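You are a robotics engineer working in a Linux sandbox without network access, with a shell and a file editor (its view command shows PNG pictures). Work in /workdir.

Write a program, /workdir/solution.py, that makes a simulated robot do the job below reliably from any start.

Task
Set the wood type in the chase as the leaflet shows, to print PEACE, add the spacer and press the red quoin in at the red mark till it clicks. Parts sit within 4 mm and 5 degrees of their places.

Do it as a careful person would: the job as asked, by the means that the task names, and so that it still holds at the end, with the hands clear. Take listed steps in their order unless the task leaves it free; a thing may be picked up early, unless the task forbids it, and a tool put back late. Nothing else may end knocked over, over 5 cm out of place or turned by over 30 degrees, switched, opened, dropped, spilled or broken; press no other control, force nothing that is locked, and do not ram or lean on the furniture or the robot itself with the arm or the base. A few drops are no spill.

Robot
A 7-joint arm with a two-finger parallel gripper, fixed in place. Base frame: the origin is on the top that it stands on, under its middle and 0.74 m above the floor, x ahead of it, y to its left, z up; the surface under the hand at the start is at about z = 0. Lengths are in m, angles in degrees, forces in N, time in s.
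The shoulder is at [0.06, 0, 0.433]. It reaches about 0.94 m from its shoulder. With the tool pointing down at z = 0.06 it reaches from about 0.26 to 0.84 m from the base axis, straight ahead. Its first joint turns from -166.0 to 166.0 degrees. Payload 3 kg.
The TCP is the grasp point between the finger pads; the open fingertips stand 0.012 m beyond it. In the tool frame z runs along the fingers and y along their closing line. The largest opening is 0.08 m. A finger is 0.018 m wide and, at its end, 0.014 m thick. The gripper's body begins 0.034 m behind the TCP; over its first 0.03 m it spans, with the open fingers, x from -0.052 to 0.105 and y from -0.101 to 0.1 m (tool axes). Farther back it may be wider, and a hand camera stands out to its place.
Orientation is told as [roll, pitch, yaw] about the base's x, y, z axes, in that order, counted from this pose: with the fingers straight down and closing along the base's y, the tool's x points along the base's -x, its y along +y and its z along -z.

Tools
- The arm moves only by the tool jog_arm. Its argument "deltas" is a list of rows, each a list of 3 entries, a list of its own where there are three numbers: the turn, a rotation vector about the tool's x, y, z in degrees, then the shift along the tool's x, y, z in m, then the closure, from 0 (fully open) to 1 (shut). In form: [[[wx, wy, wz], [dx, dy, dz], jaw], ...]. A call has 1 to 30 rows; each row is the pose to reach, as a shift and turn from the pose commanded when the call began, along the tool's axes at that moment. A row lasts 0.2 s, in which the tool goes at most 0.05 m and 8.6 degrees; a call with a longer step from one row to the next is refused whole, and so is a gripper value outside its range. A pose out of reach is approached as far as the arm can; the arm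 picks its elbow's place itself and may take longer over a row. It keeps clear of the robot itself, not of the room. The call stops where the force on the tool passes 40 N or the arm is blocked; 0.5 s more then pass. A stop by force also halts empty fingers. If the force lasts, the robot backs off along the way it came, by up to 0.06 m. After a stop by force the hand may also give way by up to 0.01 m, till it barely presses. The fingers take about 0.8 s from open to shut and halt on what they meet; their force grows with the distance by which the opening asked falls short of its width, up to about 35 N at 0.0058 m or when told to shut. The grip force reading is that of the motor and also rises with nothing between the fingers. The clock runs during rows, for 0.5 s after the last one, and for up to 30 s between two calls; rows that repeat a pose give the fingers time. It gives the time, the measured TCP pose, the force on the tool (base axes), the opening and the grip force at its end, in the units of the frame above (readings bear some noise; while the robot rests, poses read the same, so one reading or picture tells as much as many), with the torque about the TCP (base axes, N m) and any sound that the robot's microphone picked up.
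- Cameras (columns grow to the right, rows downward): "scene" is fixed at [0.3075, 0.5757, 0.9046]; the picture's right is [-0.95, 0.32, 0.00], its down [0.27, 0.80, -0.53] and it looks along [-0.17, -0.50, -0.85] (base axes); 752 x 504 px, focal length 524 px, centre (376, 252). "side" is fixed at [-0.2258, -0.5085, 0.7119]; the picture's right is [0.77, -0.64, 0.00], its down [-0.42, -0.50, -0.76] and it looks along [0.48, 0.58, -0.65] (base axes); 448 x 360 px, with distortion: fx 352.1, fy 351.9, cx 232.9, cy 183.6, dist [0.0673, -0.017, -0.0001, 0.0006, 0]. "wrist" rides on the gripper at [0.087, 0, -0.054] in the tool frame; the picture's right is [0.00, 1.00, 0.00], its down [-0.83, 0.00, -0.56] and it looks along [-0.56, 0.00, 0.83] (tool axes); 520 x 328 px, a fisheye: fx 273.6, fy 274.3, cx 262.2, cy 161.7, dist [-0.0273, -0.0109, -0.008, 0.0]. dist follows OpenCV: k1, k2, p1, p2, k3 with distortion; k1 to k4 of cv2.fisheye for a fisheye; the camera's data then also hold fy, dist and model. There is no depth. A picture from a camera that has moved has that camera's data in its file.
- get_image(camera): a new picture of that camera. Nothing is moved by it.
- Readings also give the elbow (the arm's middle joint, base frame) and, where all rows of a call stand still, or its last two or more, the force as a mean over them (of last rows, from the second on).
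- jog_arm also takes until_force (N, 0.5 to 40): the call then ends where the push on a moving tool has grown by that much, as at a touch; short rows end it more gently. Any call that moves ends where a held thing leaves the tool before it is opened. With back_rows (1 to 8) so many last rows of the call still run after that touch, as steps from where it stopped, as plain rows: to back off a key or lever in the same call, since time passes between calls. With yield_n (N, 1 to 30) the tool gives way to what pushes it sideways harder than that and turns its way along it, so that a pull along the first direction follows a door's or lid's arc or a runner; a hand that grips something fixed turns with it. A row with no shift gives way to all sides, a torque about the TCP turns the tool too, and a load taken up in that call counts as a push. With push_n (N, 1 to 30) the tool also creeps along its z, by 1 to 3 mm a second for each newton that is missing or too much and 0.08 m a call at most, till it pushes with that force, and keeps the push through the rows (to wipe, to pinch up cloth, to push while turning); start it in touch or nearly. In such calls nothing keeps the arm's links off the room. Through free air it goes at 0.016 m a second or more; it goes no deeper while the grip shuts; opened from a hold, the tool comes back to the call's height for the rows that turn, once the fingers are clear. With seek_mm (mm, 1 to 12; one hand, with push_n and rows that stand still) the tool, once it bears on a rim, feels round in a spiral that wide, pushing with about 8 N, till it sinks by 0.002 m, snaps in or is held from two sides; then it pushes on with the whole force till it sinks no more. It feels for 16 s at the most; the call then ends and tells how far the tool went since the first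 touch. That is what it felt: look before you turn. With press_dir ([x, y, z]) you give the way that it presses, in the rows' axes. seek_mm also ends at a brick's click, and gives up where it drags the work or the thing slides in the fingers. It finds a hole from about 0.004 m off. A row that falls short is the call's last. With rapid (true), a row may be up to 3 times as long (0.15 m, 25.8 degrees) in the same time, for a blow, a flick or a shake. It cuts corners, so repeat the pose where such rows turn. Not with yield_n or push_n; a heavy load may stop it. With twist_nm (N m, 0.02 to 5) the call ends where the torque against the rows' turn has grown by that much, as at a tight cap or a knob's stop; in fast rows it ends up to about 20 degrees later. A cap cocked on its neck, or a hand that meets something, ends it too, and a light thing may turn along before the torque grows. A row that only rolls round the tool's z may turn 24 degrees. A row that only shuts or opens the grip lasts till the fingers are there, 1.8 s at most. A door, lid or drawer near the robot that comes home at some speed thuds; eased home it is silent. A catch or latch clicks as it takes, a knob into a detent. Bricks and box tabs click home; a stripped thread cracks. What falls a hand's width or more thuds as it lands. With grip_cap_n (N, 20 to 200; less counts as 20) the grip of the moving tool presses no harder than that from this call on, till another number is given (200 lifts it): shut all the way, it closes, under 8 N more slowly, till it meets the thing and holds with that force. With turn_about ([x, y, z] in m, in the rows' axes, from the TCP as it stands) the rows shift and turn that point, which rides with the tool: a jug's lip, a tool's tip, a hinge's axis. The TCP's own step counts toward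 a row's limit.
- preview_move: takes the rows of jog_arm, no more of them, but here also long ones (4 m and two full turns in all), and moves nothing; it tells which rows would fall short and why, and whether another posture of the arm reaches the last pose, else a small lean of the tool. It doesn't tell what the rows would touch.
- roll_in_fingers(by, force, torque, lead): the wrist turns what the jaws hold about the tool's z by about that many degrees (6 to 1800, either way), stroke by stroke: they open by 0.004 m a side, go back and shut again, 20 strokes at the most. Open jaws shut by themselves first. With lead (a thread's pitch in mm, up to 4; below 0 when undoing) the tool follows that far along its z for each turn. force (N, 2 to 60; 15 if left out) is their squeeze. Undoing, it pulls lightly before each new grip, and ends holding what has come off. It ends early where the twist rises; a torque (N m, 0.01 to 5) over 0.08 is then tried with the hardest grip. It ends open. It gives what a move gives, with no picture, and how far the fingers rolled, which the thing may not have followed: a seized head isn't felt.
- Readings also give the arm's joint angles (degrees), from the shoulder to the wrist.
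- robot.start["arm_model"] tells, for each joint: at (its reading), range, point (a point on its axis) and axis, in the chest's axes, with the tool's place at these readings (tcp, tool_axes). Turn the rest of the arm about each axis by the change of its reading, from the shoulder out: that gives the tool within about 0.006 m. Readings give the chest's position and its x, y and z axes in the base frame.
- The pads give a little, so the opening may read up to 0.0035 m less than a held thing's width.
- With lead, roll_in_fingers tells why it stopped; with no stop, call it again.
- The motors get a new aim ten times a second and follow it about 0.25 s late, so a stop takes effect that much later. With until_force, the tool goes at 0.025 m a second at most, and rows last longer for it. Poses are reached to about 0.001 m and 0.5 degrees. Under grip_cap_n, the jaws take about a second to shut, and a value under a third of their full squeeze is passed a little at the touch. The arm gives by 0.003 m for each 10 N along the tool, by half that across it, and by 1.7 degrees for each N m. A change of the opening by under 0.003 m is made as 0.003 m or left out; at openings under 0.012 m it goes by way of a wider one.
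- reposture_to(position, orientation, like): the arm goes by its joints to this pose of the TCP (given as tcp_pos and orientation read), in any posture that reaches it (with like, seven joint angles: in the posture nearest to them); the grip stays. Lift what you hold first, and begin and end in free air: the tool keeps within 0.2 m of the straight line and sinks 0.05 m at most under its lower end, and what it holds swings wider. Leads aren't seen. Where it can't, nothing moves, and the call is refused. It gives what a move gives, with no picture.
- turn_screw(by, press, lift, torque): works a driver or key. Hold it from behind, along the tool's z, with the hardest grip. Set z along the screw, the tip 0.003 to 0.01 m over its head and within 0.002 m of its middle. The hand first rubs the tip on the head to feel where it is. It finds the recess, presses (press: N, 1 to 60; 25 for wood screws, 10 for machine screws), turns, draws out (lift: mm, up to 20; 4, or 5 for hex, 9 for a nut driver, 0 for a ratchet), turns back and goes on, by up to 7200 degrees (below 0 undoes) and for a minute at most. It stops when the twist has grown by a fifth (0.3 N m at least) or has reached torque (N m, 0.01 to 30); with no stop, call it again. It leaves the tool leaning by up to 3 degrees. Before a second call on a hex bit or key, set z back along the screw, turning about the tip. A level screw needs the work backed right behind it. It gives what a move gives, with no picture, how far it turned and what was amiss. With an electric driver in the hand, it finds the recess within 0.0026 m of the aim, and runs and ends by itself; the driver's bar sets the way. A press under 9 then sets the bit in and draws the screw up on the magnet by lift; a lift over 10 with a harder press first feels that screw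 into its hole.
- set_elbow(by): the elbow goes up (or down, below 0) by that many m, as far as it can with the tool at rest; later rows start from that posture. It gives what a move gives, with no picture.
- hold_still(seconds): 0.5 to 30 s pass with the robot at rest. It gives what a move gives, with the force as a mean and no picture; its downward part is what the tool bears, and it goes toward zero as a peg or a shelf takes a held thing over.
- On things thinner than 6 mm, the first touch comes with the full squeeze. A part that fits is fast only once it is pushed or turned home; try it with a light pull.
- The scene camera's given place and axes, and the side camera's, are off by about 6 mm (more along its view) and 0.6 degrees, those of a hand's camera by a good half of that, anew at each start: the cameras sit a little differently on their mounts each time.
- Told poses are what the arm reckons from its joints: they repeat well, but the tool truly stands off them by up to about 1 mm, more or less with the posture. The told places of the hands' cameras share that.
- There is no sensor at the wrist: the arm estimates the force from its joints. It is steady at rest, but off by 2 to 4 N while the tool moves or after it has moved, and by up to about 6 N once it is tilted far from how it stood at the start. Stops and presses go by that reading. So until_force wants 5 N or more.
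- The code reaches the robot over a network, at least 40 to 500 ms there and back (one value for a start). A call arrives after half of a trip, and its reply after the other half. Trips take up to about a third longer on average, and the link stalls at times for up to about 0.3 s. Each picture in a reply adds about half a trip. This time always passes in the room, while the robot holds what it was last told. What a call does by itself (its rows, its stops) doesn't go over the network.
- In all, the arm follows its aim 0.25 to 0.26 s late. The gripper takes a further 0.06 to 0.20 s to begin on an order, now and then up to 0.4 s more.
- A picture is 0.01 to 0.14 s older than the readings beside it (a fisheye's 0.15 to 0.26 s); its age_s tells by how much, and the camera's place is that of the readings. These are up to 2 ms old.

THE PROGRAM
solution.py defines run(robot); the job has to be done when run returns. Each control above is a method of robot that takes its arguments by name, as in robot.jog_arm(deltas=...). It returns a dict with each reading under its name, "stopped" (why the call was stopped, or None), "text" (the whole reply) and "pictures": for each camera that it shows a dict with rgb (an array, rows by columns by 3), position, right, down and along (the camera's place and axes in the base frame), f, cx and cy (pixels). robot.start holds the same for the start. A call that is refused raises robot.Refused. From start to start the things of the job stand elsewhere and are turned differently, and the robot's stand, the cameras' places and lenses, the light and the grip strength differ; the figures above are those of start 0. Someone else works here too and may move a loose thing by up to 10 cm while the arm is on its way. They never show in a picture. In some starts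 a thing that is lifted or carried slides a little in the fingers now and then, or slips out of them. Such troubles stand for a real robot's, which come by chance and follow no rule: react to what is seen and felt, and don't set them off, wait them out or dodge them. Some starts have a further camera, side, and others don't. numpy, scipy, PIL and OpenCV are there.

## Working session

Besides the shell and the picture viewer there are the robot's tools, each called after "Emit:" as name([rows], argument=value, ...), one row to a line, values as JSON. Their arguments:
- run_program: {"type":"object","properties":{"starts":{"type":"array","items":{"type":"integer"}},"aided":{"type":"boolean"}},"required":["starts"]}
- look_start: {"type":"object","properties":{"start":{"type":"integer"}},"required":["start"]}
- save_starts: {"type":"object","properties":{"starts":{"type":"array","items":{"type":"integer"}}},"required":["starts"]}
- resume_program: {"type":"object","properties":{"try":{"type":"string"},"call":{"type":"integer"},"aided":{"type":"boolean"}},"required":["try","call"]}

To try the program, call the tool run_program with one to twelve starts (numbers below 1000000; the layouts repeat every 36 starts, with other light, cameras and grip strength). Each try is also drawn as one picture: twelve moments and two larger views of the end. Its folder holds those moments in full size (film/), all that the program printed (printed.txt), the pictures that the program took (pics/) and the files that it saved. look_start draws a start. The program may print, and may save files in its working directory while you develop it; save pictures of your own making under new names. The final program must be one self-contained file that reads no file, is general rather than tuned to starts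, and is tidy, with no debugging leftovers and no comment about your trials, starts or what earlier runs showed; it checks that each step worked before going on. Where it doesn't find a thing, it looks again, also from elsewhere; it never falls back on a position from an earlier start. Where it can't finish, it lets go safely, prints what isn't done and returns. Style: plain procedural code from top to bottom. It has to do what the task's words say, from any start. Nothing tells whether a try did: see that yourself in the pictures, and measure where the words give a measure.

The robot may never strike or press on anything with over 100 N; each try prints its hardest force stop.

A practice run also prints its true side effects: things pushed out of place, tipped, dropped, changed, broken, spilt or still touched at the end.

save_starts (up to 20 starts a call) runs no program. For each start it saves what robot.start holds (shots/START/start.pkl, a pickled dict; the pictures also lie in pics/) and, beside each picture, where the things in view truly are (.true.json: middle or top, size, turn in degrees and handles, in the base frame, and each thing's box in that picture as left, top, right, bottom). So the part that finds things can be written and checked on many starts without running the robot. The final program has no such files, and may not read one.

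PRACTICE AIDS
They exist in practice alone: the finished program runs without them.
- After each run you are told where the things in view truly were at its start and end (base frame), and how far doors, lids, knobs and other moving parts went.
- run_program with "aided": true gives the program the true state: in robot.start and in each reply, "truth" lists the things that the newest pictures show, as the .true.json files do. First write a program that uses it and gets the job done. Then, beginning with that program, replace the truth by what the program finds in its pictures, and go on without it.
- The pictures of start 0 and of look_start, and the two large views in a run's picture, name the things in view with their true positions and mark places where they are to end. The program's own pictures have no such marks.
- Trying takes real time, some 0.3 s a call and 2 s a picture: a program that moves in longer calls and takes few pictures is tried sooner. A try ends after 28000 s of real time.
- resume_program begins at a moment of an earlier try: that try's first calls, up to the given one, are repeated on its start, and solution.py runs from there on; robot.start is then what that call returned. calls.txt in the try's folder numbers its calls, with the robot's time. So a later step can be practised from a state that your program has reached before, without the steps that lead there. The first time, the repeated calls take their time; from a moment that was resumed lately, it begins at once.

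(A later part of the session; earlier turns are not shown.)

```bash
cd /workdir && ls && wc -l src/*.py && cat src/a_model.py src/b_arm.py
```

```text
base.py
build.py
cache
cal1.py
dev.py
dump.py
dump2.py
ed.py
exp.py
fake.py
geo.py
geom11.pkl
glyph.py
hook_data.py
hook_log.py
hook_rec.py
kin.py
lay.py
lg.sh
mont.py
o13
pics
runs
shots
sol.py
solution.py
src
src_ctx2
start0
t0.py
t1.py
t2.py
t3.py
t4.py
t5.py
v
x11.npy
  175 src/a_model.py
  216 src/b_arm.py
  212 src/c_camera.py
  226 src/d_parts.py
  214 src/e_look.py
  172 src/f_plan.py
  191 src/g_hand.py
  139 src/h_job.py
 1545 total
"""Set PEACE in wood type in the chase, add the spacer and lock the line with the quoin.

Lengths are in metres and angles in degrees. A pose is a 4x4 matrix in the base frame, and most
geometric functions take stacks of poses. A solid is a rounded box: (pose, half sizes, radius).
"""
from types import SimpleNamespace

import cv2
import numpy as np
from scipy.optimize import linear_sum_assignment
from scipy.sparse import csr_matrix
from scipy.spatial.transform import Rotation

MM = 0.001
X, Y, Z = np.eye(3)

# ---------------------------------------------------------------- the things of the job
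# A part's frame lies in its middle, with z toward the printing face and y toward the letter's top.
LINE = ["fir", "P", "E", "A", "C", "E", "star", "spacer", "quoin"]  # as on the leaflet, toward the red mark
SPARES = ["N", "R"]
WIDTH = dict(fir=32, P=28, E=26, A=34, C=30, star=36, N=38, R=32, spacer=19, quoin=16)
SIZE = {kind: np.array([width, 42, dict(spacer=19, quoin=21).get(kind, 23)]) * MM for kind, width in WIDTH.items()}
COLOURED = [kind for kind in WIDTH if kind != "spacer"]
RELIEF = 2 * MM
FIR_HALF = [(0, 18.5), (6.6, 6.9), (3.8, 6.9), (10.2, -3.4), (6.1, -3.4), (13.6, -14.4), (2.8, -14.4), (2.8, -18.3)]
C_HALF = [(1.9, 0), (1.5, 6.6), (0.6, 9.3), (-1.1, 10.2), (-2.8, 9.8), (-3.9, 7.8), (-3.9, 3.6), (-13.2, 3.6),
          (-13.2, 14.7), (-8.4, 17.3), (-1.9, 18.3), (4.1, 17.1), (9.1, 13.1), (12.1, 7.2), (13.2, 0)]
GLYPHS = {  # outline and holes of the raised face in mm, mirrored as type is
    "fir": [FIR_HALF + [(-x, y) for x, y in FIR_HALF[:0:-1]]],
    "star": [[((16.6, 7.6)[i % 2] * np.sin(i * np.pi / 5), (16.6, 7.6)[i % 2] * np.cos(i * np.pi / 5) - 1)
              for i in range(10)]],
    "C": [C_HALF + [(x, -y) for x, y in C_HALF[-2:0:-1]]],
    "P": [[(12.2, 18.2), (12.2, 10.6), (10.2, 10.6), (10.2, -10.6), (12.2, -10.6), (12.2, -18.2), (-2.7, -18.2),
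           (-2.7, -10.6), (0.6, -10.6), (0.6, -3.7), (-4.3, -3.5), (-8.7, -1.6), (-11.2, 1.9), (-12.2, 7.3),
           (-11.2, 12.8), (-8.7, 16.3), (-4.3, 18.1)],
          [(0.6, 10.6), (0.6, 3.1), (-1.8, 3.8), (-2.7, 6.9), (-1.8, 10)]],
    "E": [[(11.2, 18.2), (11.2, 10.6), (9.3, 10.6), (9.3, -10.6), (11.2, -10.6), (11.2, -18.2), (-11.2, -18.2),
           (-11.2, -3.2), (-3.8, -3.2), (-3.8, -10.4), (0, -10.4), (0, -2.6), (-2.4, -2.6), (-2.4, 3), (0, 3),
           (0, 10.4), (-3.8, 10.4), (-3.8, 4), (-11.2, 4), (-11.2, 18.2)]],
    "A": [[(-7.2, 18.2), (6.9, 18.2), (13.4, -10.6), (15.2, -10.6), (15.2, -18.2), (1.9, -18.2), (1.9, -10.6),
           (3.9, -10.6), (3.5, -6.9), (-1.9, -6.9), (-2.3, -10.6), (0.1, -10.6), (0.1, -18.2), (-15.2, -18.2),
           (-15.2, -10.6), (-13.5, -10.6)],
          [(0.8, 7), (2.4, -2), (-0.9, -2)]],
    "N": [[(-17.2, 18.2), (-4.9, 18.2), (-4.9, 10.6), (-6.8, 10.6), (-6.8, 0.3), (3.4, 18.2), (17.2, 18.2),
           (17.2, 10.6), (15.2, 10.6), (15.2, -10.6), (17.2, -10.6), (17.2, -18.2), (4.6, -18.2), (4.6, -10.6),
           (6.4, -10.6), (6.4, 1.9), (-4.8, -18.2), (-15.3, -18.2), (-15.3, 10.6), (-17.2, 10.6)]],
    "R": [[(14.2, 18.2), (14.2, 10.6), (12.2, 10.6), (12.2, -10.6), (14.2, -10.6), (14.2, -18.2), (-1, -18.2),
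           (-1, -10.6), (1.6, -10.6), (1.6, -3.2), (-1.4, -4.1), (-2.8, -6.7), (-2.8, -18.2), (-14.2, -18.2),
           (-14.2, -10.6), (-12.7, -10.6), (-12, -4.8), (-9.2, -1.2), (-11.9, 2), (-12.8, 7.7), (-11.7, 13.3),
           (-8.6, 16.7), (-3.6, 18.1)],
          [(1.6, 10.6), (1.6, 2.9), (-1.4, 3.6), (-2.5, 6.8), (-1.4, 10)]],
}

# The board's and the chase's frames lie on the table under their middles; the red mark is toward -x.
BOARD_HALF, BOARD_TOP = np.array([0.36, 0.13]), 0.009
CHASE_ON_BOARD = np.array([0, -0.045, 0])
PLATE_HALF, FLOOR = np.array([0.147, 0.046]), 0.013
RAILS_HALF, RAIL_TOP = np.array([0.13875, 0.0353]), 0.023
CHANNEL_HALF = np.array([0.12485, 0.02165])
LEAFLET_HALF, LEAFLET_LEAN = np.array([0.21, 0.149]), 27

# ---------------------------------------------------------------- the robot
SHOULDER = np.array([0.06, 0, 0.433])
LINKS = [(0, 0, 0), (0, 0, -90), (0, 0.316, 90), (0.0825, 0, 90), (-0.0825, 0.384, -90), (0, 0, 90), (0.088, 0, 90)]
JOINT_SIGN, JOINT_ZERO = np.array([1, 1, 1, -1, 1, -1, 1]), np.array([0, 0, 0, 0, 0, 180, 45])
JOINT_RANGE = np.array([[-164, -99, -164, 6, -164, -33, -209], [164, 99, 164, 174, 164, 179, 119]])
TOOL_LENGTH, TOOL_TURN = 0.207, 135
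OPEN, FINGERTIP, FINGER_WIDTH = 0.08, 0.012, 0.018
ARM_SOLIDS = [  # link (7 is the tool), middle, half sizes and radius in mm; the radii hold a margin
    (3, (0, 0, 0), (0, 0, 55), 75), (4, (0, 0, -260), (0, 0, 50), 70), (4, (0, 80, -130), (0, 0, 70), 40),
    (4, (0, 30, 0), (0, 45, 0), 58), (5, (88, 15, 0), (0, 25, 0), 54), (7, (0, 0, -160), (0, 0, 20), 52),
    (7, (0, 0, -80), (16, 96, 40), 10), (7, (0, 0, -122), (27, 60, 27), 10), (7, (92, 0, -64), (12, 11, 13), 8),
    (7, (55, 0, -82), (33, 10, 10), 8), (7, (-41, 0, -65), (8, 17, 22), 7)]
FINGER_SOLIDS = [(14, -4, 12), (20, -14, -4), (26, -34, -14)]  # thickness, and from where to where along z, in mm
STAND_SOLIDS = [  # pedestal plate, its column, pole, foot, trunk and shoulder
    ((-18, 42, 87), (173, 173, 13), 0), ((-18, 42, 35), (60, 60, 35), 60), ((-163, 170, 600), (0, 0, 500), 45),
    ((20, 0, 110), (40, 22, 10), 72), ((60, 0, 300), (0, 0, 130), 62), ((60, 0, 433), (0, 0, 0), 125)]


class Unfinished(Exception):
    """The job cannot go on."""


# ---------------------------------------------------------------- geometry
def pose_of(rotation=np.eye(3), position=np.zeros(3)):
    pose = np.zeros(np.broadcast_shapes(np.shape(rotation)[:-2], np.shape(position)[:-1]) + (4, 4))
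    pose[..., :3, :3], pose[..., :3, 3], pose[..., 3, 3] = rotation, position, 1
    return pose


def shift(x=0.0, y=0.0, z=0.0):
    return pose_of(position=np.stack(np.broadcast_arrays(x, y, z), -1))


def turn(axis, angle):
    cross = np.cross(np.eye(3), np.asarray(axis, float)[..., None, :])
    angle = np.radians(angle)[..., None, None]
    return pose_of(np.eye(3) + np.sin(angle) * cross + (1 - np.cos(angle)) * cross @ cross)


def flat(x, y, yaw):
    return shift(x, y) @ turn(Z, yaw)


def nudge(step):
    """The pose for a shift (m) and a rotation vector (radians), given as six numbers."""
    return pose_of(Rotation.from_rotvec(step[3:]).as_matrix(), step[:3])


def invert(pose):
    back = np.swapaxes(pose[..., :3, :3], -1, -2)
    return pose_of(back, -(back @ pose[..., :3, 3:])[..., 0])


def spot(pose):
    return pose[..., :3, 3]


def carry_points(pose, points):
    return points @ np.swapaxes(pose[..., :3, :3], -1, -2) + pose[..., None, :3, 3]


def yaw_of(pose):
    return np.degrees(np.arctan2(pose[..., 1, 0], pose[..., 0, 0]))


def angle_between(a, b):
    trace = (a[..., :3, :3] * b[..., :3, :3]).sum((-1, -2))
    return np.degrees(np.arccos(np.clip((trace - 1) / 2, -1, 1)))


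def length(vectors):
    return np.sqrt((vectors * vectors).sum(-1))


def unit(vectors):
    return vectors / (length(vectors)[..., None] + 1e-12)


def grid(*axes):
    """All combinations of the given values, as one flat array for each axis."""
    return [values.ravel() for values in np.meshgrid(*axes, indexing="ij")]


def corners_of(half):
    return np.stack(grid([-1, 1], [-1, 1], [-1, 1]), -1) * half


def gaps(poses, halves, radii, solids):
    """For each row of moving solids (poses: rows x solids x 4 x 4), a lower bound of the gap to the fixed ones."""
    fixed, fixed_half, fixed_radius = (np.array(column) for column in zip(*solids))
    halves = np.broadcast_to(halves, poses.shape[:2] + (3,))
    local = carry_points(invert(fixed), spot(poses).reshape(-1, 3)).reshape((len(fixed),) + poses.shape[:2] + (3,))
    rounding = fixed_radius[:, None, None] + radii
    gap = length(np.maximum(np.abs(local) - fixed_half[:, None, None], 0)) - length(halves) - rounding
    f, row, m = np.nonzero(gap < 0.03)
    own = np.swapaxes(poses[row, m, :3, :3], 1, 2) @ fixed[f, :3, :3]
    crossed = np.cross(np.eye(3)[:, None], own[:, None]).reshape(-1, 9, 3)
    axes = unit(np.concatenate([np.broadcast_to(np.eye(3), own.shape), own, crossed + 1e-9], 1))
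    apart = (np.abs(axes @ local[f, row, m][..., None]) - np.abs(axes) @ fixed_half[f][..., None]
             - np.abs(axes @ np.swapaxes(own, 1, 2)) @ halves[row, m][..., None])[..., 0]
    gap[f, row, m] = np.maximum(gap[f, row, m], apart.max(1, initial=-1) - rounding[f, 0, m])
    return gap.min((0, 2))


def hidden(eyes, points, solids):
    """Whether one of the solids stands between each eye and each point."""
    blocked = np.zeros((len(eyes), len(points)), bool)
    for pose, half, radius in solids:
        start, end = carry_points(invert(pose), eyes)[:, None], carry_points(invert(pose), points)
        faces = (np.array([-1, 1])[:, None, None, None] * (half + radius) - start) / (end - start + 1e-12)
        blocked |= np.maximum(faces.min(0).max(-1), 0) < np.minimum(faces.max(0).min(-1), 1)
    return blocked


# ---------------------------------------------------------------- kinematics and clearance
def link_poses(joints):
    """The poses of the seven links and of the tool."""
    angles, pose, poses = joints * JOINT_SIGN + JOINT_ZERO, pose_of(position=SHOULDER), []
    for i, (offset, rise, twist) in enumerate(LINKS):
        pose = pose @ (shift(offset) @ turn(X, twist) @ shift(z=rise)) @ turn(Z, angles[..., i])
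        poses.append(pose)
    return np.stack(poses + [pose @ shift(z=TOOL_LENGTH) @ turn(Z, TOOL_TURN)], -3)


def joints_for(tool, swivel):
    """Joint angles for a tool pose, NaN out of reach. Swivel turns the wrist out of the arm's plane."""
    flange = tool @ turn(Z, -TOOL_TURN) @ shift(z=-TOOL_LENGTH)
    inward = spot(invert(flange) @ pose_of(position=SHOULDER))
    q7 = swivel - np.degrees(np.arctan2(-inward[..., 1], -inward[..., 0]))
    wrist = flange @ turn(Z, -q7) @ turn(X, -90) @ shift(-LINKS[6][0])
    inward = spot(invert(wrist) @ pose_of(position=SHOULDER))
    upper, fore, knee = LINKS[2][1], LINKS[4][1], LINKS[3][0]
    a, b = np.hypot(upper, knee), np.hypot(fore, knee)
    with np.errstate(invalid="ignore"):
        q4 = np.arccos((a * a + b * b - length(inward) ** 2) / (2 * a * b))
        q4 -= np.pi + np.arctan2(knee, upper) + np.arctan2(knee, fore)
        across = knee - knee * np.cos(q4) - upper * np.sin(q4)
        along = knee * np.sin(q4) - upper * np.cos(q4) - fore
        q5 = np.arcsin(inward[..., 2] / across)
    q6 = np.arctan2(along, across * np.cos(q5)) - np.arctan2(inward[..., 1], inward[..., 0])
    q4, q5, q6 = np.degrees([q4, q5, q6])
    arm = wrist @ turn(Z, -q6) @ turn(X, -90) @ turn(Z, -q5) @ turn(X, 90) @ turn(Z, -q4) @ turn(X, -90)
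    back = np.where(arm[..., 2, 0] > 0, -1, 1)
    q1 = np.degrees(np.arctan2(back * arm[..., 1, 2], back * arm[..., 0, 2]))
    q2 = np.degrees(np.arccos(np.clip(arm[..., 2, 2], -1, 1))) * back
    q3 = np.degrees(np.arctan2(back * arm[..., 2, 1], -back * arm[..., 2, 0]))
    return (np.stack([q1, q2, q3, q4, q5, q6 % 360, (q7 + 180) % 360 - 180], -1) - JOINT_ZERO) * JOINT_SIGN


def postures(ways):
    """For each way (a row of tool poses), the easiest joint angles along it and their strain, inf if none."""
    swivels = np.array([0, -8, 8, -18, 18, -30, 30, -45, 45])
    joints = joints_for(ways[:, None], swivels[:, None])
    room = np.minimum(joints - JOINT_RANGE[0], JOINT_RANGE[1] - joints).min((-1, -2))
    room = np.minimum(room, joints[..., 3].min(-1) - 30)
    leap = np.abs(np.diff(joints, axis=2)).max((-1, -2), initial=0)
    strain = (np.abs(joints[..., 2]).max(-1) / 70) ** 2 + np.abs(swivels) / 60 + np.exp(-np.abs(room) / 5)
    strain = np.where((room > 1.5) & (leap < 35), strain, np.inf)
    best = strain.argmin(1)
    return joints[np.arange(len(ways)), best], strain.min(1)


def solid(frame, middle, half, radius=0.0):
    return frame @ shift(*middle), np.array(half, float), radius


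def stand_solids():
    return [solid(np.eye(4), np.array(middle) * MM, np.array(half) * MM, radius * MM)
            for middle, half, radius in STAND_SOLIDS]


def room_solids(job):
    """What stands tall: the robot's stand, the fixed cameras and, once they are found, the leaflet and walls."""
    solids = stand_solids() + [solid(np.eye(4), eye, (0, 0, 0), 0.06) for eye in job.fixed_eyes]
    if job.board is not None:
        solids += [solid(job.board, (0, 0.9, 1), (2, 0.5, 1)), solid(job.board, (-1.08, 0, 1), (0.5, 2, 1))]
        solids += [solid(job.leaflet, (0, 0, -0.04), (*LEAFLET_HALF, 0.04), job.leaflet_doubt)]
    return solids


def part_solids(job, but=None):
    return [(part.pose, SIZE[part.kind] / 2, 0.0) for part in job.parts if part is not but and part is not job.held]


def all_solids(job, but=None):
    """The room, table, board and chase, and the parts that lie about, except one."""
    solids = room_solids(job) + [solid(np.eye(4), (0, 0, -0.5), (3, 3, 0.5))]
    if job.board is not None:
        solids += [solid(job.board, (0, 0, 0), (*BOARD_HALF, BOARD_TOP)),
                   solid(job.chase, (0, 0, 0), (*(PLATE_HALF + 0.008), FLOOR + MM)),
                   solid(job.chase, (0, 0, 0), (*RAILS_HALF, RAIL_TOP))]
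    return solids + part_solids(job, but)


def clearance(joints, opening, solids, load=None):
    """The gap between the solids and the arm, with its fingers at an opening and a load (pose in tool, half sizes)."""
    frames = link_poses(joints.reshape(-1, 7))
    links, middles, halves, radii = (np.array(column) for column in zip(*ARM_SOLIDS))
    gap = gaps(frames[:, links] @ pose_of(position=middles * MM), halves * MM, radii * MM, solids)
    thick, low, high = np.tile(FINGER_SOLIDS, (2, 1)).T * MM
    aside = (np.broadcast_to(opening, joints.shape[:-1]).reshape(-1, 1) + thick) / 2 * np.repeat([-1, 1], 3)
    halves = np.c_[np.full(6, FINGER_WIDTH), thick, high - low] / 2
    gap = np.minimum(gap, gaps(frames[:, 7:] @ shift(0, aside, (low + high) / 2), halves, np.zeros(6), solids))
    if load is not None:
        gap = np.minimum(gap, gaps(frames[:, 7:] @ load[0], load[1], np.zeros(1), solids))
    return gap.reshape(joints.shape[:-1])


def check_ways(ways, opening, solids):
    """Joint angles, strain (inf where the arm cannot go) and least gap for each way."""
    joints, strain = postures(ways)
    gap, openings = np.full(len(ways), -1.0), np.broadcast_to(opening, len(ways))[:, None]
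    able = np.nonzero(np.isfinite(strain))[0]
    for start in range(0, len(able), 300):
        rows = able[start:start + 300]
        gap[rows] = clearance(joints[rows], openings[rows], solids).min(1)
    return joints, np.where(gap > 0, strain, np.inf), gap


# ---------------------------------------------------------------- moving
DOWN = turn(Y, 180)


def tool_pose(job):
    """The measured pose of the tool."""
    rotation = Rotation.from_euler("xyz", job.reply["orientation"], degrees=True).as_matrix()
    return pose_of(rotation, job.reply["tcp_pos"]) @ DOWN


def joint_angles(job):
    return np.array(job.reply["joint angles"], float)


def take_reply(job, reply):
    job.reply = reply
    job.clicked = job.clicked or "snap" in str(reply.get("heard"))
    return reply.get("stopped")


def jog(job, goal, step=0.02, **options):
    """Move the tool straight to a pose. Returns why it stopped early, or None."""
    move = invert(tool_pose(job)) @ goal
    swing = Rotation.from_matrix(move[:3, :3]).as_rotvec(degrees=True)
    count = int(np.clip(np.ceil(max(length(spot(move)) / step, length(swing) / 5)), 1, 29))
    shares = [(i + 1) / count for i in range(count)] + [1]
    rows = [[(swing * share).tolist(), (spot(move) * share).tolist(), 1 - job.opening / OPEN] for share in shares]
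    return take_reply(job, job.robot.jog_arm(deltas=rows, **options))


def settle_at(job, goal, tolerance=0.4 * MM):
    """Move through free air to a pose, and correct what the servos leave over."""
    for _ in range(3):
        if jog(job, goal):
            return False
        if length(spot(tool_pose(job)) - spot(goal)) < tolerance and angle_between(tool_pose(job), goal) < 0.4:
            break
    return length(spot(tool_pose(job)) - spot(goal)) < 2 * MM and angle_between(tool_pose(job), goal) < 1.5


def set_jaws(job, opening):
    job.opening = float(np.clip(opening, 0, OPEN))
    take_reply(job, job.robot.jog_arm(deltas=[[[0, 0, 0], [0, 0, 0], 1 - job.opening / OPEN]] * 3))
    return job.reply["gripper_width"]


def joint_line(start, end):
    return np.linspace(start, end, 2 + int(np.abs(end - start).max() / 3))


def find_route(job, goal):
    """Joint-space corners of a clear way to the goal: a shortest path through a roadmap that is checked lazily."""
    solids, start, opening = all_solids(job), joint_angles(job), job.reply["gripper_width"]
    load = None if job.held is None else (invert(job.grip), SIZE[job.held.kind] / 2)
    ends = link_poses(np.array([start, goal]))[:, 7]
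    raised = (shift(z=np.array([0.04, 0.08, 0.16]))[:, None] @ ends).reshape(-1, 4, 4)
    between = link_poses(np.linspace(start, goal, 5)[1:-1])[:, 7]
    between = (shift(z=np.array([0.03, 0.07, 0.14]))[:, None] @ between).reshape(-1, 4, 4)
    bearing, reach, height, yaw = grid(np.arange(-100, 101, 25), [0.36, 0.48], [0.16, 0.3], [-120, -40, 40, 120])
    around = pose_of(position=SHOULDER * X) @ turn(Z, bearing) @ shift(reach, 0, height) @ turn(Z, yaw) @ DOWN
    joints, strain = postures(np.concatenate([raised, between, around])[:, None])
    nodes = np.concatenate([[start, goal], joints[np.isfinite(strain), 0]])
    room = clearance(nodes, opening, solids, load)
    keep = (room > 0.015) | (np.arange(len(nodes)) < 2)
    nodes, room = nodes[keep], room[keep]
    cost = length((nodes[:, None] - nodes) * [1, 1.5, 1, 1, 0.5, 0.5, 0.25]) + 15
    checked = set()
    for _ in range(150):
        best, came = cost[0].copy(), np.zeros(len(nodes), int)
        for _ in range(5):
            through = best[:, None] + cost
            came = np.where(through.min(0) < best, through.argmin(0), came)
            best = np.minimum(best, through.min(0))
        if not np.isfinite(best[1]):
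            break
        route = [1]
        while route[0]:
            route.insert(0, came[route[0]])
        for a, b in set(zip(route, route[1:])) - checked:
            line = joint_line(nodes[a], nodes[b])
            from_ends = np.minimum(np.arange(len(line)), np.arange(len(line))[::-1])
            wanted = np.minimum(min(room[a], room[b]) - MM + from_ends * 1.5 * MM, 0.015)
            if (clearance(line, opening, solids, load) < wanted).any():
                cost[a, b] = np.inf
                break
            checked.add((a, b))
        else:
            return nodes[route]
    return None


def travel(job, goal):
    """Go to a posture by a clear way, in short legs. Returns whether the arm got there."""
    route = find_route(job, goal)
    if route is None:
        return False
    for start, end in zip(route, route[1:]):
        legs = int(np.ceil((np.abs(end - start) / [35, 30, 35, 35, 50, 50, 100]).max()))
        for joints in np.linspace(start, end, legs + 1)[1:]:
            tool = link_poses(joints)[7]
            angles = Rotation.from_matrix((tool @ DOWN)[:3, :3]).as_euler("xyz", degrees=True)
            try:
                reply = job.robot.reposture_to(position=spot(tool).tolist(), orientation=angles.tolist(),
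                                               like=joints.tolist())
            except job.robot.Refused:
                return False
            if take_reply(job, reply):
                return False
    return True
```

```bash
cd /workdir && cat src/f_plan.py
```

```text
# ---------------------------------------------------------------- planning grips and places
# A grip is the tool's pose in a part's frame. A way holds the tool's poses from hovering down to its work.
PAD = 8.4 * MM  # from the TCP to the middle of the pads' tips
DEPTHS, DEPTH_COSTS = np.array([3.2, 5.5, 7.5]) * MM, np.array([0.8, 0.1, 0])
PICK_ROOM, RELEASE_ROOM = 9 * MM, 4.5 * MM  # by how much the jaws are wider than the part
SLIDE = 3 * MM  # how far short of its slot a part is lowered
REGRIP_COST, DEAD_END = 2.5, 40


def sink_grips(kind, frames, depths):
    """Grips that point at a part's middle as the frames do, with the pads that deep in its body."""
    relief = RELIEF * Z * (kind in GLYPHS)
    to_face = ((SIZE[kind] - relief) / 2 / (np.abs(frames[..., :3, 2]) + 1e-9)).min(-1)
    return pose_of(position=-relief / 2) @ frames @ shift(z=depths - to_face - PAD)


def square_grips(kind):
    """The grips across each pair of a part's faces, from all around and at each depth, with their costs."""
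    across = np.array([turn(Z, angle) for angle in (0, 180, 90, -90)] + [turn(X, 90), turn(X, -90)])
    frames = (across[:, None] @ DOWN @ turn(Y, np.arange(0, 360, 7.5))).reshape(-1, 1, 4, 4)
    return sink_grips(kind, frames, DEPTHS).reshape(-1, 4, 4), np.tile(DEPTH_COSTS, len(frames))


def askew_grips(part):
    """Level grips from any side, which hold a part by its edges where the hand cannot get square to its faces."""
    yaw, tilt, depth = grid(np.arange(0, 360, 7.5), np.arange(-30, 53, 7.5), DEPTHS[1:])
    frames = invert(pose_of(part.pose[:3, :3])) @ turn(Z, yaw) @ DOWN @ turn(Y, tilt)
    grips = sink_grips(part.kind, frames, depth)
    return grips, (skew_of(grips) / 15) ** 2


def skew_of(grips):
    return np.degrees(np.arccos(np.minimum(np.abs(grips[..., :3, 1]).max(-1), 1)))


def grip_width(kind, grips):
    return np.abs(grips[..., :3, 1]) @ SIZE[kind]


def ways_to(poses, grips):
    """The ways for taking parts at these poses, or for putting them there."""
    upmost = np.abs(poses[..., 2, :3]) == np.abs(poses[..., 2, :3]).max(-1, keepdims=True)
    up = unit((poses[..., :3, :3] @ (np.sign(poses[..., 2, :3]) * upmost)[..., None])[..., 0])
    above = pose_of(position=0.026 * up) @ poses @ grips
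    return np.stack([above @ shift(z=-0.025), above, poses @ grips], -3)


def way_costs(ways, opening, solids):
    """What each way costs, inf where it is barred, and the joint angles at its start."""
    joints, strain, gap = check_ways(ways, opening, solids)
    return strain + 2 * (1 - ways[:, -1, 2, 2] ** 2) + 1.5 * np.exp(-np.abs(gap) / (1.5 * MM)), joints[:, 0]


def grip_costs(job, part, poses, grips, room):
    """What it costs to have the hand at a part, for poses of the part and grips that broadcast together."""
    poses, grips = np.broadcast_arrays(poses, grips)
    tools = poses @ grips
    costs = np.full(tools.shape[:-2], np.inf)
    downward = (tools[..., 2, 2] < -0.57) & (np.abs(tools[..., 2, 1]) < 0.55)
    costs[downward] = way_costs(ways_to(poses[downward], grips[downward]),
                                grip_width(part.kind, grips[downward]) + room, all_solids(job, part))[0]
    return costs


def slot_pose(job, slot):
    """Where a part of the line belongs. The quoin takes the middle of what the others leave."""
    end = CHANNEL_HALF[0] - sum(WIDTH[kind] for kind in LINE[:slot]) * MM
    size = SIZE[LINE[slot]]
    x = (end - CHANNEL_HALF[0]) / 2 if LINE[slot] == "quoin" else end - size[0] / 2
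    return job.chase @ shift(x, 0, FLOOR + size[2] / 2)


def like_poses(kind):
    """The turns that leave a standing part looking the same."""
    return turn(Z, np.array([0] if kind in GLYPHS else [0, 180]))


def chase_places(job, part, slot, grips):
    """For each grip, the cost of the best place to let go in the channel, and that place in the slot's frame.

    Where the hand has no room at the slot, the part is set down short of it or let go a little above the floor.
    """
    room = spot(invert(job.chase) @ slot_pose(job, slot))[0] + CHANNEL_HALF[0] - SIZE[part.kind][0] / 2 - MM
    shorts = [0] if part.kind == "quoin" else np.unique(np.minimum([SLIDE, 0.019, 0.06, 0.12], room))
    highs = np.arange(1, 14 if part.kind == "quoin" else 8, 2) * MM
    short, high, like = grid(shorts, highs, range(len(like_poses(part.kind))))
    places = shift(-short, 0, high) @ like_poses(part.kind)[like]
    extra = (short > SLIDE) * (REGRIP_COST + 1) + short * 20 + high * 200
    costs = np.full((len(places), len(grips)), np.inf)
    for i in np.argsort(extra):
        open_to_better = (costs.min(0) > extra[i] + 1) & (skew_of(grips) < 5)
        costs[i, open_to_better] = extra[i] + grip_costs(job, part, slot_pose(job, slot) @ places[i],
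                                                         grips[open_to_better], RELEASE_ROOM)
    return costs.min(0) + 3 * (1 - grips[:, 2, 2] ** 2), places[costs.argmin(0)]


def free_spots(job, part, count):
    """Spots on the board with room around them, at a handy reach and near the part."""
    x, y = grid(np.arange(-0.32, 0.321, 0.02), np.arange(-0.095, 0.1, 0.019))
    frames = job.board @ shift(x, y, BOARD_TOP)
    solids = room_solids(job) + part_solids(job, part) + [solid(job.chase, (0, 0, 0), (*PLATE_HALF, RAIL_TOP))]
    room = gaps(frames[:, None] @ shift(z=0.02), np.zeros(3), np.zeros(1), solids)
    merit = np.where(room > 0.036, np.minimum(room, 0.085), -np.inf) - 0.04 * length(spot(frames) - spot(part.pose))
    merit -= (length(spot(frames) - SHOULDER * X) - 0.47) ** 2
    chosen = []
    while len(chosen) < count and np.isfinite(merit.max()):
        chosen.append(merit.argmax())
        merit[length(spot(frames) - spot(frames[chosen[-1]])) < 0.07] = -np.inf
    return frames[chosen]


def board_rests(job, part, slot):
    """Poses on the board where a part can be gripped anew, and what it costs to go on from each."""
    grips, costs = square_grips(part.kind)
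    frames = (free_spots(job, part, 5)[:, None] @ turn(Z, np.arange(0, 360, 30))).reshape(-1, 4, 4)
    onward = np.minimum(costs + chase_places(job, part, slot, grips)[0], DEAD_END)
    setting = np.argsort(onward)[:16]
    turning = np.nonzero((np.abs(np.abs(grips[:, 2, 2]) - np.sqrt(0.5)) < 0.01) & (costs == 0))[0]
    rests, later = [], []
    for rest in [rest for kind, rest in RESTS if kind == part.kind]:
        quarters = 1 - round(rest[2, 2])
        useful = turning[grips[turning, 2, 2] * (quarters - 1.5) > 0] if quarters else setting
        rest_cost = onward.min() + 4 * REGRIP_COST * quarters if quarters else onward[setting]
        rests.append(frames @ rest)
        later.append((grip_costs(job, part, rests[-1][:, None], grips[useful], PICK_ROOM) + rest_cost).min(1))
    return np.concatenate(rests), np.minimum(np.concatenate(later), 2 * DEAD_END) + REGRIP_COST


def board_places(job, part, rests, later, grips):
    """For each grip, the cost of the best place to let go on the board, and that place.

    The hand cannot tilt a whole quarter turn, so a part may be set on an edge from which it tips onto its face.
    """
    tilt = np.degrees(np.arcsin(np.clip((rests[:, None] @ grips)[..., 2, 0], -1, 1)))
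    lean = np.clip(np.clip(tilt, -24, 42) - tilt, -16, 16)
    places = rests[:, None] @ turn(grips[:, :3, 1], lean)
    places = shift(z=BOARD_TOP - lowest(part.kind, places)) @ places
    costs = grip_costs(job, part, places, grips, RELEASE_ROOM) + later[:, None] + np.abs(lean) / 20
    return costs.min(0), places[costs.argmin(0), np.arange(len(grips))]


def plan_move(job, part, slot, grips, costs, to_chase=True):
    """Choose among grips with their costs. Returns the grip, the pose to let go at and whether that is in the chase."""
    options = []
    if to_chase:
        onward, places = chase_places(job, part, slot, grips)
        options.append((costs + onward, slot_pose(job, slot) @ places, True))
    if not options or options[0][0].min() > 2 * REGRIP_COST:
        rests, later = board_rests(job, part, slot)
        if len(rests):
            onward, places = board_places(job, part, rests, later, grips)
            options.append((costs + onward, places, False))
    totals, places, in_chase = min(options, key=lambda option: option[0].min(), default=([np.inf], None, False))
    best = np.argmin(totals)
    if not np.isfinite(totals[best]):
        return None
    return SimpleNamespace(grip=grips[best], place=places[best], in_chase=in_chase, cost=totals[best])


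def plan_pick(job, part, slot):
    """Plan with square grips and room to spare if there are any, else with less room, else with askew grips."""
    square = square_grips(part.kind)
    for (grips, costs), room in ((square, PICK_ROOM), (square, 5 * MM), (askew_grips(part), 5 * MM)):
        costs = costs + grip_costs(job, part, part.pose, grips, room)
        able = np.argsort(costs)[:min(np.isfinite(costs).sum(), 150)]
        plan = plan_move(job, part, slot, grips[able], costs[able]) if len(able) else None
        if plan:
            plan.opening = min(grip_width(part.kind, plan.grip) + room, OPEN)
            return plan
    return None
```

```bash
cd /workdir && cat src/g_hand.py src/h_job.py
```

```text
# ---------------------------------------------------------------- handling parts
def creep(job, goal, force, step):
    """Move toward a pose till the push has grown by a force. Returns how far from it the tool is then."""
    jog(job, goal, step, until_force=force)
    return length(spot(tool_pose(job)) - spot(goal))


def go_to(job, way, opening, but):
    """Travel to the start of a way, in a posture that can follow it."""
    joints, _, gap = check_ways(way[None], opening, all_solids(job, but))
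    return gap[0] > -2 * MM and travel(job, joints[0, 0]) and settle_at(job, way[0], 2 * MM)


def withdraw(job):
    """Rise straight up from the work, then draw back along the fingers."""
    above = shift(z=0.026) @ tool_pose(job)
    jog(job, above, 0.01)
    jog(job, above @ shift(z=-0.025))


def holding(job):
    """Whether the part is still between the jaws. If it isn't, it is to be looked for under the hand."""
    if job.held is not None and job.reply["gripper_width"] < 8 * MM:
        print(f"The {job.held.kind} slipped out of the fingers.")
        job.held.pose = shift(*spot(tool_pose(job))[:2], 0.022)
        job.held = None
    return job.held is not None


def refit_part(job, views, part):
    """A known part's pose as fitted to the views."""
    level = np.abs(part.pose[2, :3]).max() > 0.9999
    doubt = [3, 3, 0, 0, 0, 5] if level else [2, 2, 2, 3, 3, 3]
    return refine_part(views, part.kind, part.pose, np.eye(4), doubt, room_solids(job) + part_solids(job, part))


def refit_chase(job, views):
    """Fit the chase to close views, as the arm reckons its place in this posture. Returns whether it fits."""
    solids = room_solids(job) + [(part.pose, SIZE[part.kind] / 2, MM) for part in job.parts]
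    pose, _, share = fit_edges(views, CHASE_EDGES, shift(z=-job.chase[2, 3]) @ job.chase,
                               [1.5 * MM, 2 * MM, 0.5 * MM, 0, 0, 0.7], np.array([4, 2.5, 1.5, 1]) * MM, solids)
    if share > 0.4:
        set_chase(job, pose)
    return share > 0.4


def measure_grip(job, view):
    """See how the part sits in the fingers; it may have slid or swung."""
    kind, fits = job.held.kind, []
    for down, swing in [(0, 0), (4, 0), (8, 0), (2, 12), (2, -12), (2, 25), (2, -25)]:
        pads = view.tool @ shift(z=PAD)
        pose = shift(z=-down * MM) @ pads @ turn(Y, swing) @ invert(pads) @ view.tool @ invert(job.grip)
        pose = refine_part([view], kind, pose, view.tool, [2, 0.5, 1.5, 2, 4, 2])
        fits.append((agreement(job, [view], kind, pose)[1] + 0.03 * (not fits), pose))
    quality, pose = max(fits, key=lambda fit: fit[0])
    job.held.pose = pose if quality > 0.2 else view.tool @ invert(job.grip)
    job.grip = invert(job.held.pose) @ view.tool


def pick(job, part, plan):
    """Take a part after a last look from just above it. Returns whether it is held."""
    set_jaws(job, plan.opening)
    if not go_to(job, ways_to(part.pose, plan.grip), plan.opening, part):
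        return False
    view, solids = take_view(job), room_solids(job) + part_solids(job, part)
    part.pose = refit_part(job, [view] + part.views, part)
    in_sight = seen_by(view, spot(part.pose)[None], solids)[0]
    if in_sight and agreement(job, [view], part.kind, part.pose, solids)[1] < 0.1:
        return False
    way = ways_to(part.pose, plan.grip)
    if settle_at(job, way[1]) and creep(job, way[2], 10, 4 * MM) < 2.5 * MM:
        face_to_face = SIZE[part.kind][np.abs(plan.grip[:3, 1]).argmax()]
        if face_to_face - 5 * MM < set_jaws(job, 0) < grip_width(part.kind, plan.grip) + 3 * MM:
            in_tool = invert(tool_pose(job)) @ part.pose
            in_tool[1, 3] = 0
            job.held, job.grip = part, invert(in_tool)
        else:
            set_jaws(job, plan.opening + 4 * MM)
    jog(job, way[1], 0.008)
    jog(job, way[0])
    return holding(job)


def let_go(job):
    part, job.held = job.held, None
    part.pose = tool_pose(job) @ invert(job.grip)
    set_jaws(job, max(grip_width(part.kind, job.grip), job.reply["gripper_width"]) + RELEASE_ROOM)
    withdraw(job)


def lower_into_chase(job, way, slot):
    """Lower the held part between the rails, feeling to both sides if it meets one, and slide it up to the line."""
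    for aside in np.array([0, 1.2, -1.2]) * MM:
        goal = pose_of(position=job.chase[:3, 1] * aside) @ way[2]
        if not settle_at(job, shift(z=0.013) @ goal) or not holding(job):
            return False
        if creep(job, goal, 9, 1.5 * MM) < 2.5 * MM:
            short = -spot(invert(slot_pose(job, slot)) @ goal @ invert(job.grip))[0]
            if MM < short < SLIDE + MM:
                creep(job, pose_of(position=job.chase[:3, 0] * (short + 1.5 * MM)) @ tool_pose(job), 5, 0.5 * MM)
            return True
    return False


def deliver(job, slot, tries_at_chase=3):
    """Set the held part into the chase or, where that can't be done with this grip, down on the board."""
    for attempt in range(tries_at_chase + 3):
        plan = plan_move(job, job.held, slot, job.grip[None], np.zeros(1), attempt < tries_at_chase)
        if plan is None:
            break
        place, opening = invert(job.chase) @ plan.place, grip_width(job.held.kind, job.grip) + RELEASE_ROOM
        way = ways_to(plan.place, job.grip)
        arrived = go_to(job, way, opening, job.held) and settle_at(job, way[1], MM)
        view = take_view(job)
        if not holding(job):
            return
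        measure_grip(job, view)
        if not arrived:
            continue
        aligned = not plan.in_chase or refit_chase(job, [view])
        way = ways_to(job.chase @ place, job.grip)
        if aligned and check_ways(way[None], opening, all_solids(job))[2][0] > -1.5 * MM:
            if plan.in_chase:
                down = lower_into_chase(job, way, slot)
            else:
                down = settle_at(job, way[1], MM) and creep(job, shift(z=-MM) @ way[2], 7, 2.5 * MM) < 4 * MM
            if holding(job) and down:
                return let_go(job)
        withdraw(job)
        if not holding(job):
            return
    raise Unfinished(f"the {job.held.kind} could not be set down")


def finger_way(job, part, touches, direction, stroke, opening):
    """Of the tool poses that touch a part, the best to come down beside it and then push it by a stroke, or None."""
    start = pose_of(position=-4 * MM * direction) @ touches
    above = shift(z=0.02) @ start
    ways = np.stack([above @ shift(z=-0.025), above, start, pose_of(position=stroke * direction) @ touches], 1)
    costs = way_costs(ways, opening, all_solids(job, part))[0] + 200 * touches[:, 2, 3]
    costs[check_ways(ways[:, :3], opening, all_solids(job))[2] <= 0] = np.inf
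    return ways[costs.argmin()] if np.isfinite(costs.min()) else None


def bring_fingers(job, part, way, opening):
    set_jaws(job, opening)
    return go_to(job, way, opening, part) and settle_at(job, way[1], MM) and creep(job, way[2], 9, 4 * MM) < 2 * MM


def push_home(job, part, slot):
    """Push a part along the channel till it meets the line. Returns whether the hand has room for that.

    The pad of one open finger pushes, since rubber keeps the part from rolling; the other passes over the line.
    """
    along, short = job.chase[:3, 0], -spot(invert(slot_pose(job, slot)) @ part.pose)[0]
    back = spot(invert(job.chase) @ part.pose)[0] - SIZE[part.kind][0] / 2
    side, tilt, height = grid([-1, 1], np.arange(-30, 53, 7.5), np.array([4, 5.5, 7, 8.5]) * MM)
    touches = (job.chase @ shift(back, 0, RAIL_TOP + height) @ turn(Y, -12) @ turn(Z, 90 * side) @ DOWN
               @ turn(Y, tilt) @ shift(0, -side * OPEN / 2, -FINGERTIP))
    way = finger_way(job, part, touches, along, short, OPEN)
    if way is None:
        return False
    if bring_fingers(job, part, way, OPEN):
        if short < 6 * MM or creep(job, pose_of(position=-5 * MM * along) @ way[3], 8, 3 * MM) < 2 * MM:
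            creep(job, pose_of(position=3 * MM * along) @ way[3], 5, 0.5 * MM)
        part.pose = pose_of(position=along * (short + along @ (spot(tool_pose(job)) - spot(way[3])))) @ part.pose
        jog(job, pose_of(position=-3 * MM * along) @ tool_pose(job))
    withdraw(job)
    return True


def press_quoin(job, part, slot):
    """Press on the quoin with the shut fingertips till it clicks. Returns whether the hand has room for that."""
    top = slot_pose(job, slot) @ shift(z=SIZE["quoin"][2] / 2)
    proud = max(spot(part.pose)[2] + SIZE["quoin"][2] / 2 - top[2, 3], MM)
    yaw, tilt = grid(np.arange(0, 360, 90), np.arange(-30, 53, 7.5))
    touches = (top @ shift(z=proud) @ turn(Z, yaw) @ DOWN @ turn(Y, tilt)
               @ shift(np.sign(tilt) * FINGER_WIDTH / 2, 0, -FINGERTIP))
    way = finger_way(job, part, touches, -Z, proud, 0)
    if way is None:
        return False
    if bring_fingers(job, part, way, 0):
        for force in (20, 32):
            creep(job, shift(z=-force * 0.45 * MM) @ way[3], force, MM)
            jog(job, way[2], 4 * MM)
            if job.clicked:
                break
    withdraw(job)
    return True


# ---------------------------------------------------------------- the job
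def begin(robot):
    """The state of the job, which all steps share."""
    pictures = robot.start["pictures"]
    job = SimpleNamespace(robot=robot, reply=robot.start, opening=OPEN, lens=pictures["wrist"], mount=np.zeros(6),
                          board=None, chase=None, parts=[], held=None, grip=None, clicked=False)
    job.fixed_eyes = [picture["position"] for camera, picture in pictures.items() if camera != "wrist"]
    job.wrist_camera = invert(tool_pose(job)) @ camera_pose(job.lens)
    job.home = joint_angles(job)
    return job


def survey(job):
    """Find the board and everything on it."""
    views = [take_view(job, camera) for camera in job.robot.start["pictures"]]
    list_parts(job, find_board(job, views), board_area(job, 0.07))


def search_near(job, point):
    x, y = grid(*[np.arange(-0.12, 0.121, 0.03)] * 2)
    area, views = np.c_[x + point[0], y + point[1], np.full_like(x, 0.02)][np.hypot(x, y) < 0.13], []
    for _ in range(4):
        look_at(job, area, 0.22, views)
    if views:
        list_parts(job, views, area)


def search_widely(job):
    area, views = board_area(job, 0.18), []
    for _ in range(14):
        look_at(job, area, 0.24, views)
    if views:
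        list_parts(job, views, area)


def is_plain(part):
    """Whether the views leave no doubt about a part: it fits well, and any other guess fits clearly worse."""
    rivals = [guess.score for guess in part.guesses if guess.kind != part.kind
              or angle_between(guess.pose, part.pose @ like_poses(part.kind)).min() > 8]
    simple = part.pose[2, 2] > 0.9999 and part.kind != "spacer"
    return part.quality > 0.3 and max(rivals, default=0) < 0.9 * part.score and (simple or len(part.views) > 1)


def inspect(job, part):
    """Look closely at where a part is thought to be, and note what is there in its stead."""
    kinds = [part.kind] if part.kind in ("spacer", "quoin") else list(GLYPHS)
    views, point, found = [], spot(part.pose), part
    for _ in range(3):
        look_at(job, point[None], 0.15, views)
        forget(job, found)
        if views and (np.abs(spot(invert(job.chase) @ part.pose))[:2] < RAILS_HALF).all():
            refit_chase(job, views)
        found = part_at(job, views, point, kinds) if views else None
        if found:
            point = spot(found.pose)
            job.parts.append(found)
            if is_plain(found):
                break
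    if views and (found is None or found.quality < 0.45 and not is_plain(found)):
        forget(job, found)
        found = max(filter(None, [found, part_at(job, views, point, kinds, anyhow=True)]),
                    key=lambda seen: seen.quality, default=None)
        found = found if found and found.quality > 0.2 else None
        job.parts += [found] if found else []
    name_parts(job)
    return found


def locate(job, slot):
    """The part for a slot, freshly inspected. Where it is missing, look around its last place, then everywhere."""
    kind, last_place, searches = LINE[slot], None, 0
    for _ in range(12):
        known = [part for part in job.parts if part.kind == kind and part.named and not part.placed]
        if known:
            part = min(known, key=lambda part: length(spot(part.pose) - spot(slot_pose(job, slot))))
            last_place, found = spot(part.pose), inspect(job, part)
            if found and found.named and found.kind == kind:
                return found
            continue
        searches += 1
        if searches == 1 and last_place is not None:
            search_near(job, last_place)
        elif searches <= 2:
            survey(job)
        elif searches <= 4:
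            search_widely(job)
        else:
            break
    raise Unfinished(f"the {kind} was not found")


def set_part(job, slot):
    """Work on one part, looking after each step, until it is seen to sit in its slot."""
    for _ in range(12):
        part = locate(job, slot)
        error = invert(slot_pose(job, slot)) @ part.pose
        (along, aside, up), askew = spot(error), angle_between(error, like_poses(part.kind)).min()
        if part.kind == "quoin":
            if job.clicked:
                part.placed = True
                return
            if abs(along) < 5 * MM and abs(aside) < 3 * MM and up < 12 * MM and askew < 20:
                if press_quoin(job, part, slot):
                    continue
        elif abs(aside) < 3 * MM and abs(up) < 3 * MM and askew < 4.5 and along > -2 * CHANNEL_HALF[0]:
            if along > -2.5 * MM:
                part.placed = True
                return
            if push_home(job, part, slot):
                continue
        plan = plan_pick(job, part, slot)
        if plan is None:
            raise Unfinished(f"the hand cannot get at the {part.kind}")
        if pick(job, part, plan):
            deliver(job, slot)
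    raise Unfinished(f"the {LINE[slot]} would not sit in its place")


def stand_clear(job):
    """Put down whatever is held, open the hand and take it well away."""
    if holding(job):
        under = BOARD_TOP - lowest(job.held.kind, tool_pose(job) @ invert(job.grip)) - 0.012
        creep(job, shift(z=under) @ tool_pose(job), 7, 3 * MM)
        let_go(job)
    if not travel(job, job.home):
        jog(job, shift(z=0.15) @ tool_pose(job), until_force=10)
    set_jaws(job, OPEN)


def run(robot):
    job = begin(robot)
    try:
        survey(job)
        for slot in range(len(LINE)):
            set_part(job, slot)
        print("PEACE is set, and the quoin has clicked home.")
    except (Unfinished, robot.Refused) as reason:
        print(f"Not done: {reason}. Still to be set: {', '.join(LINE[sum(part.placed for part in job.parts):])}.")
    stand_clear(job)
```

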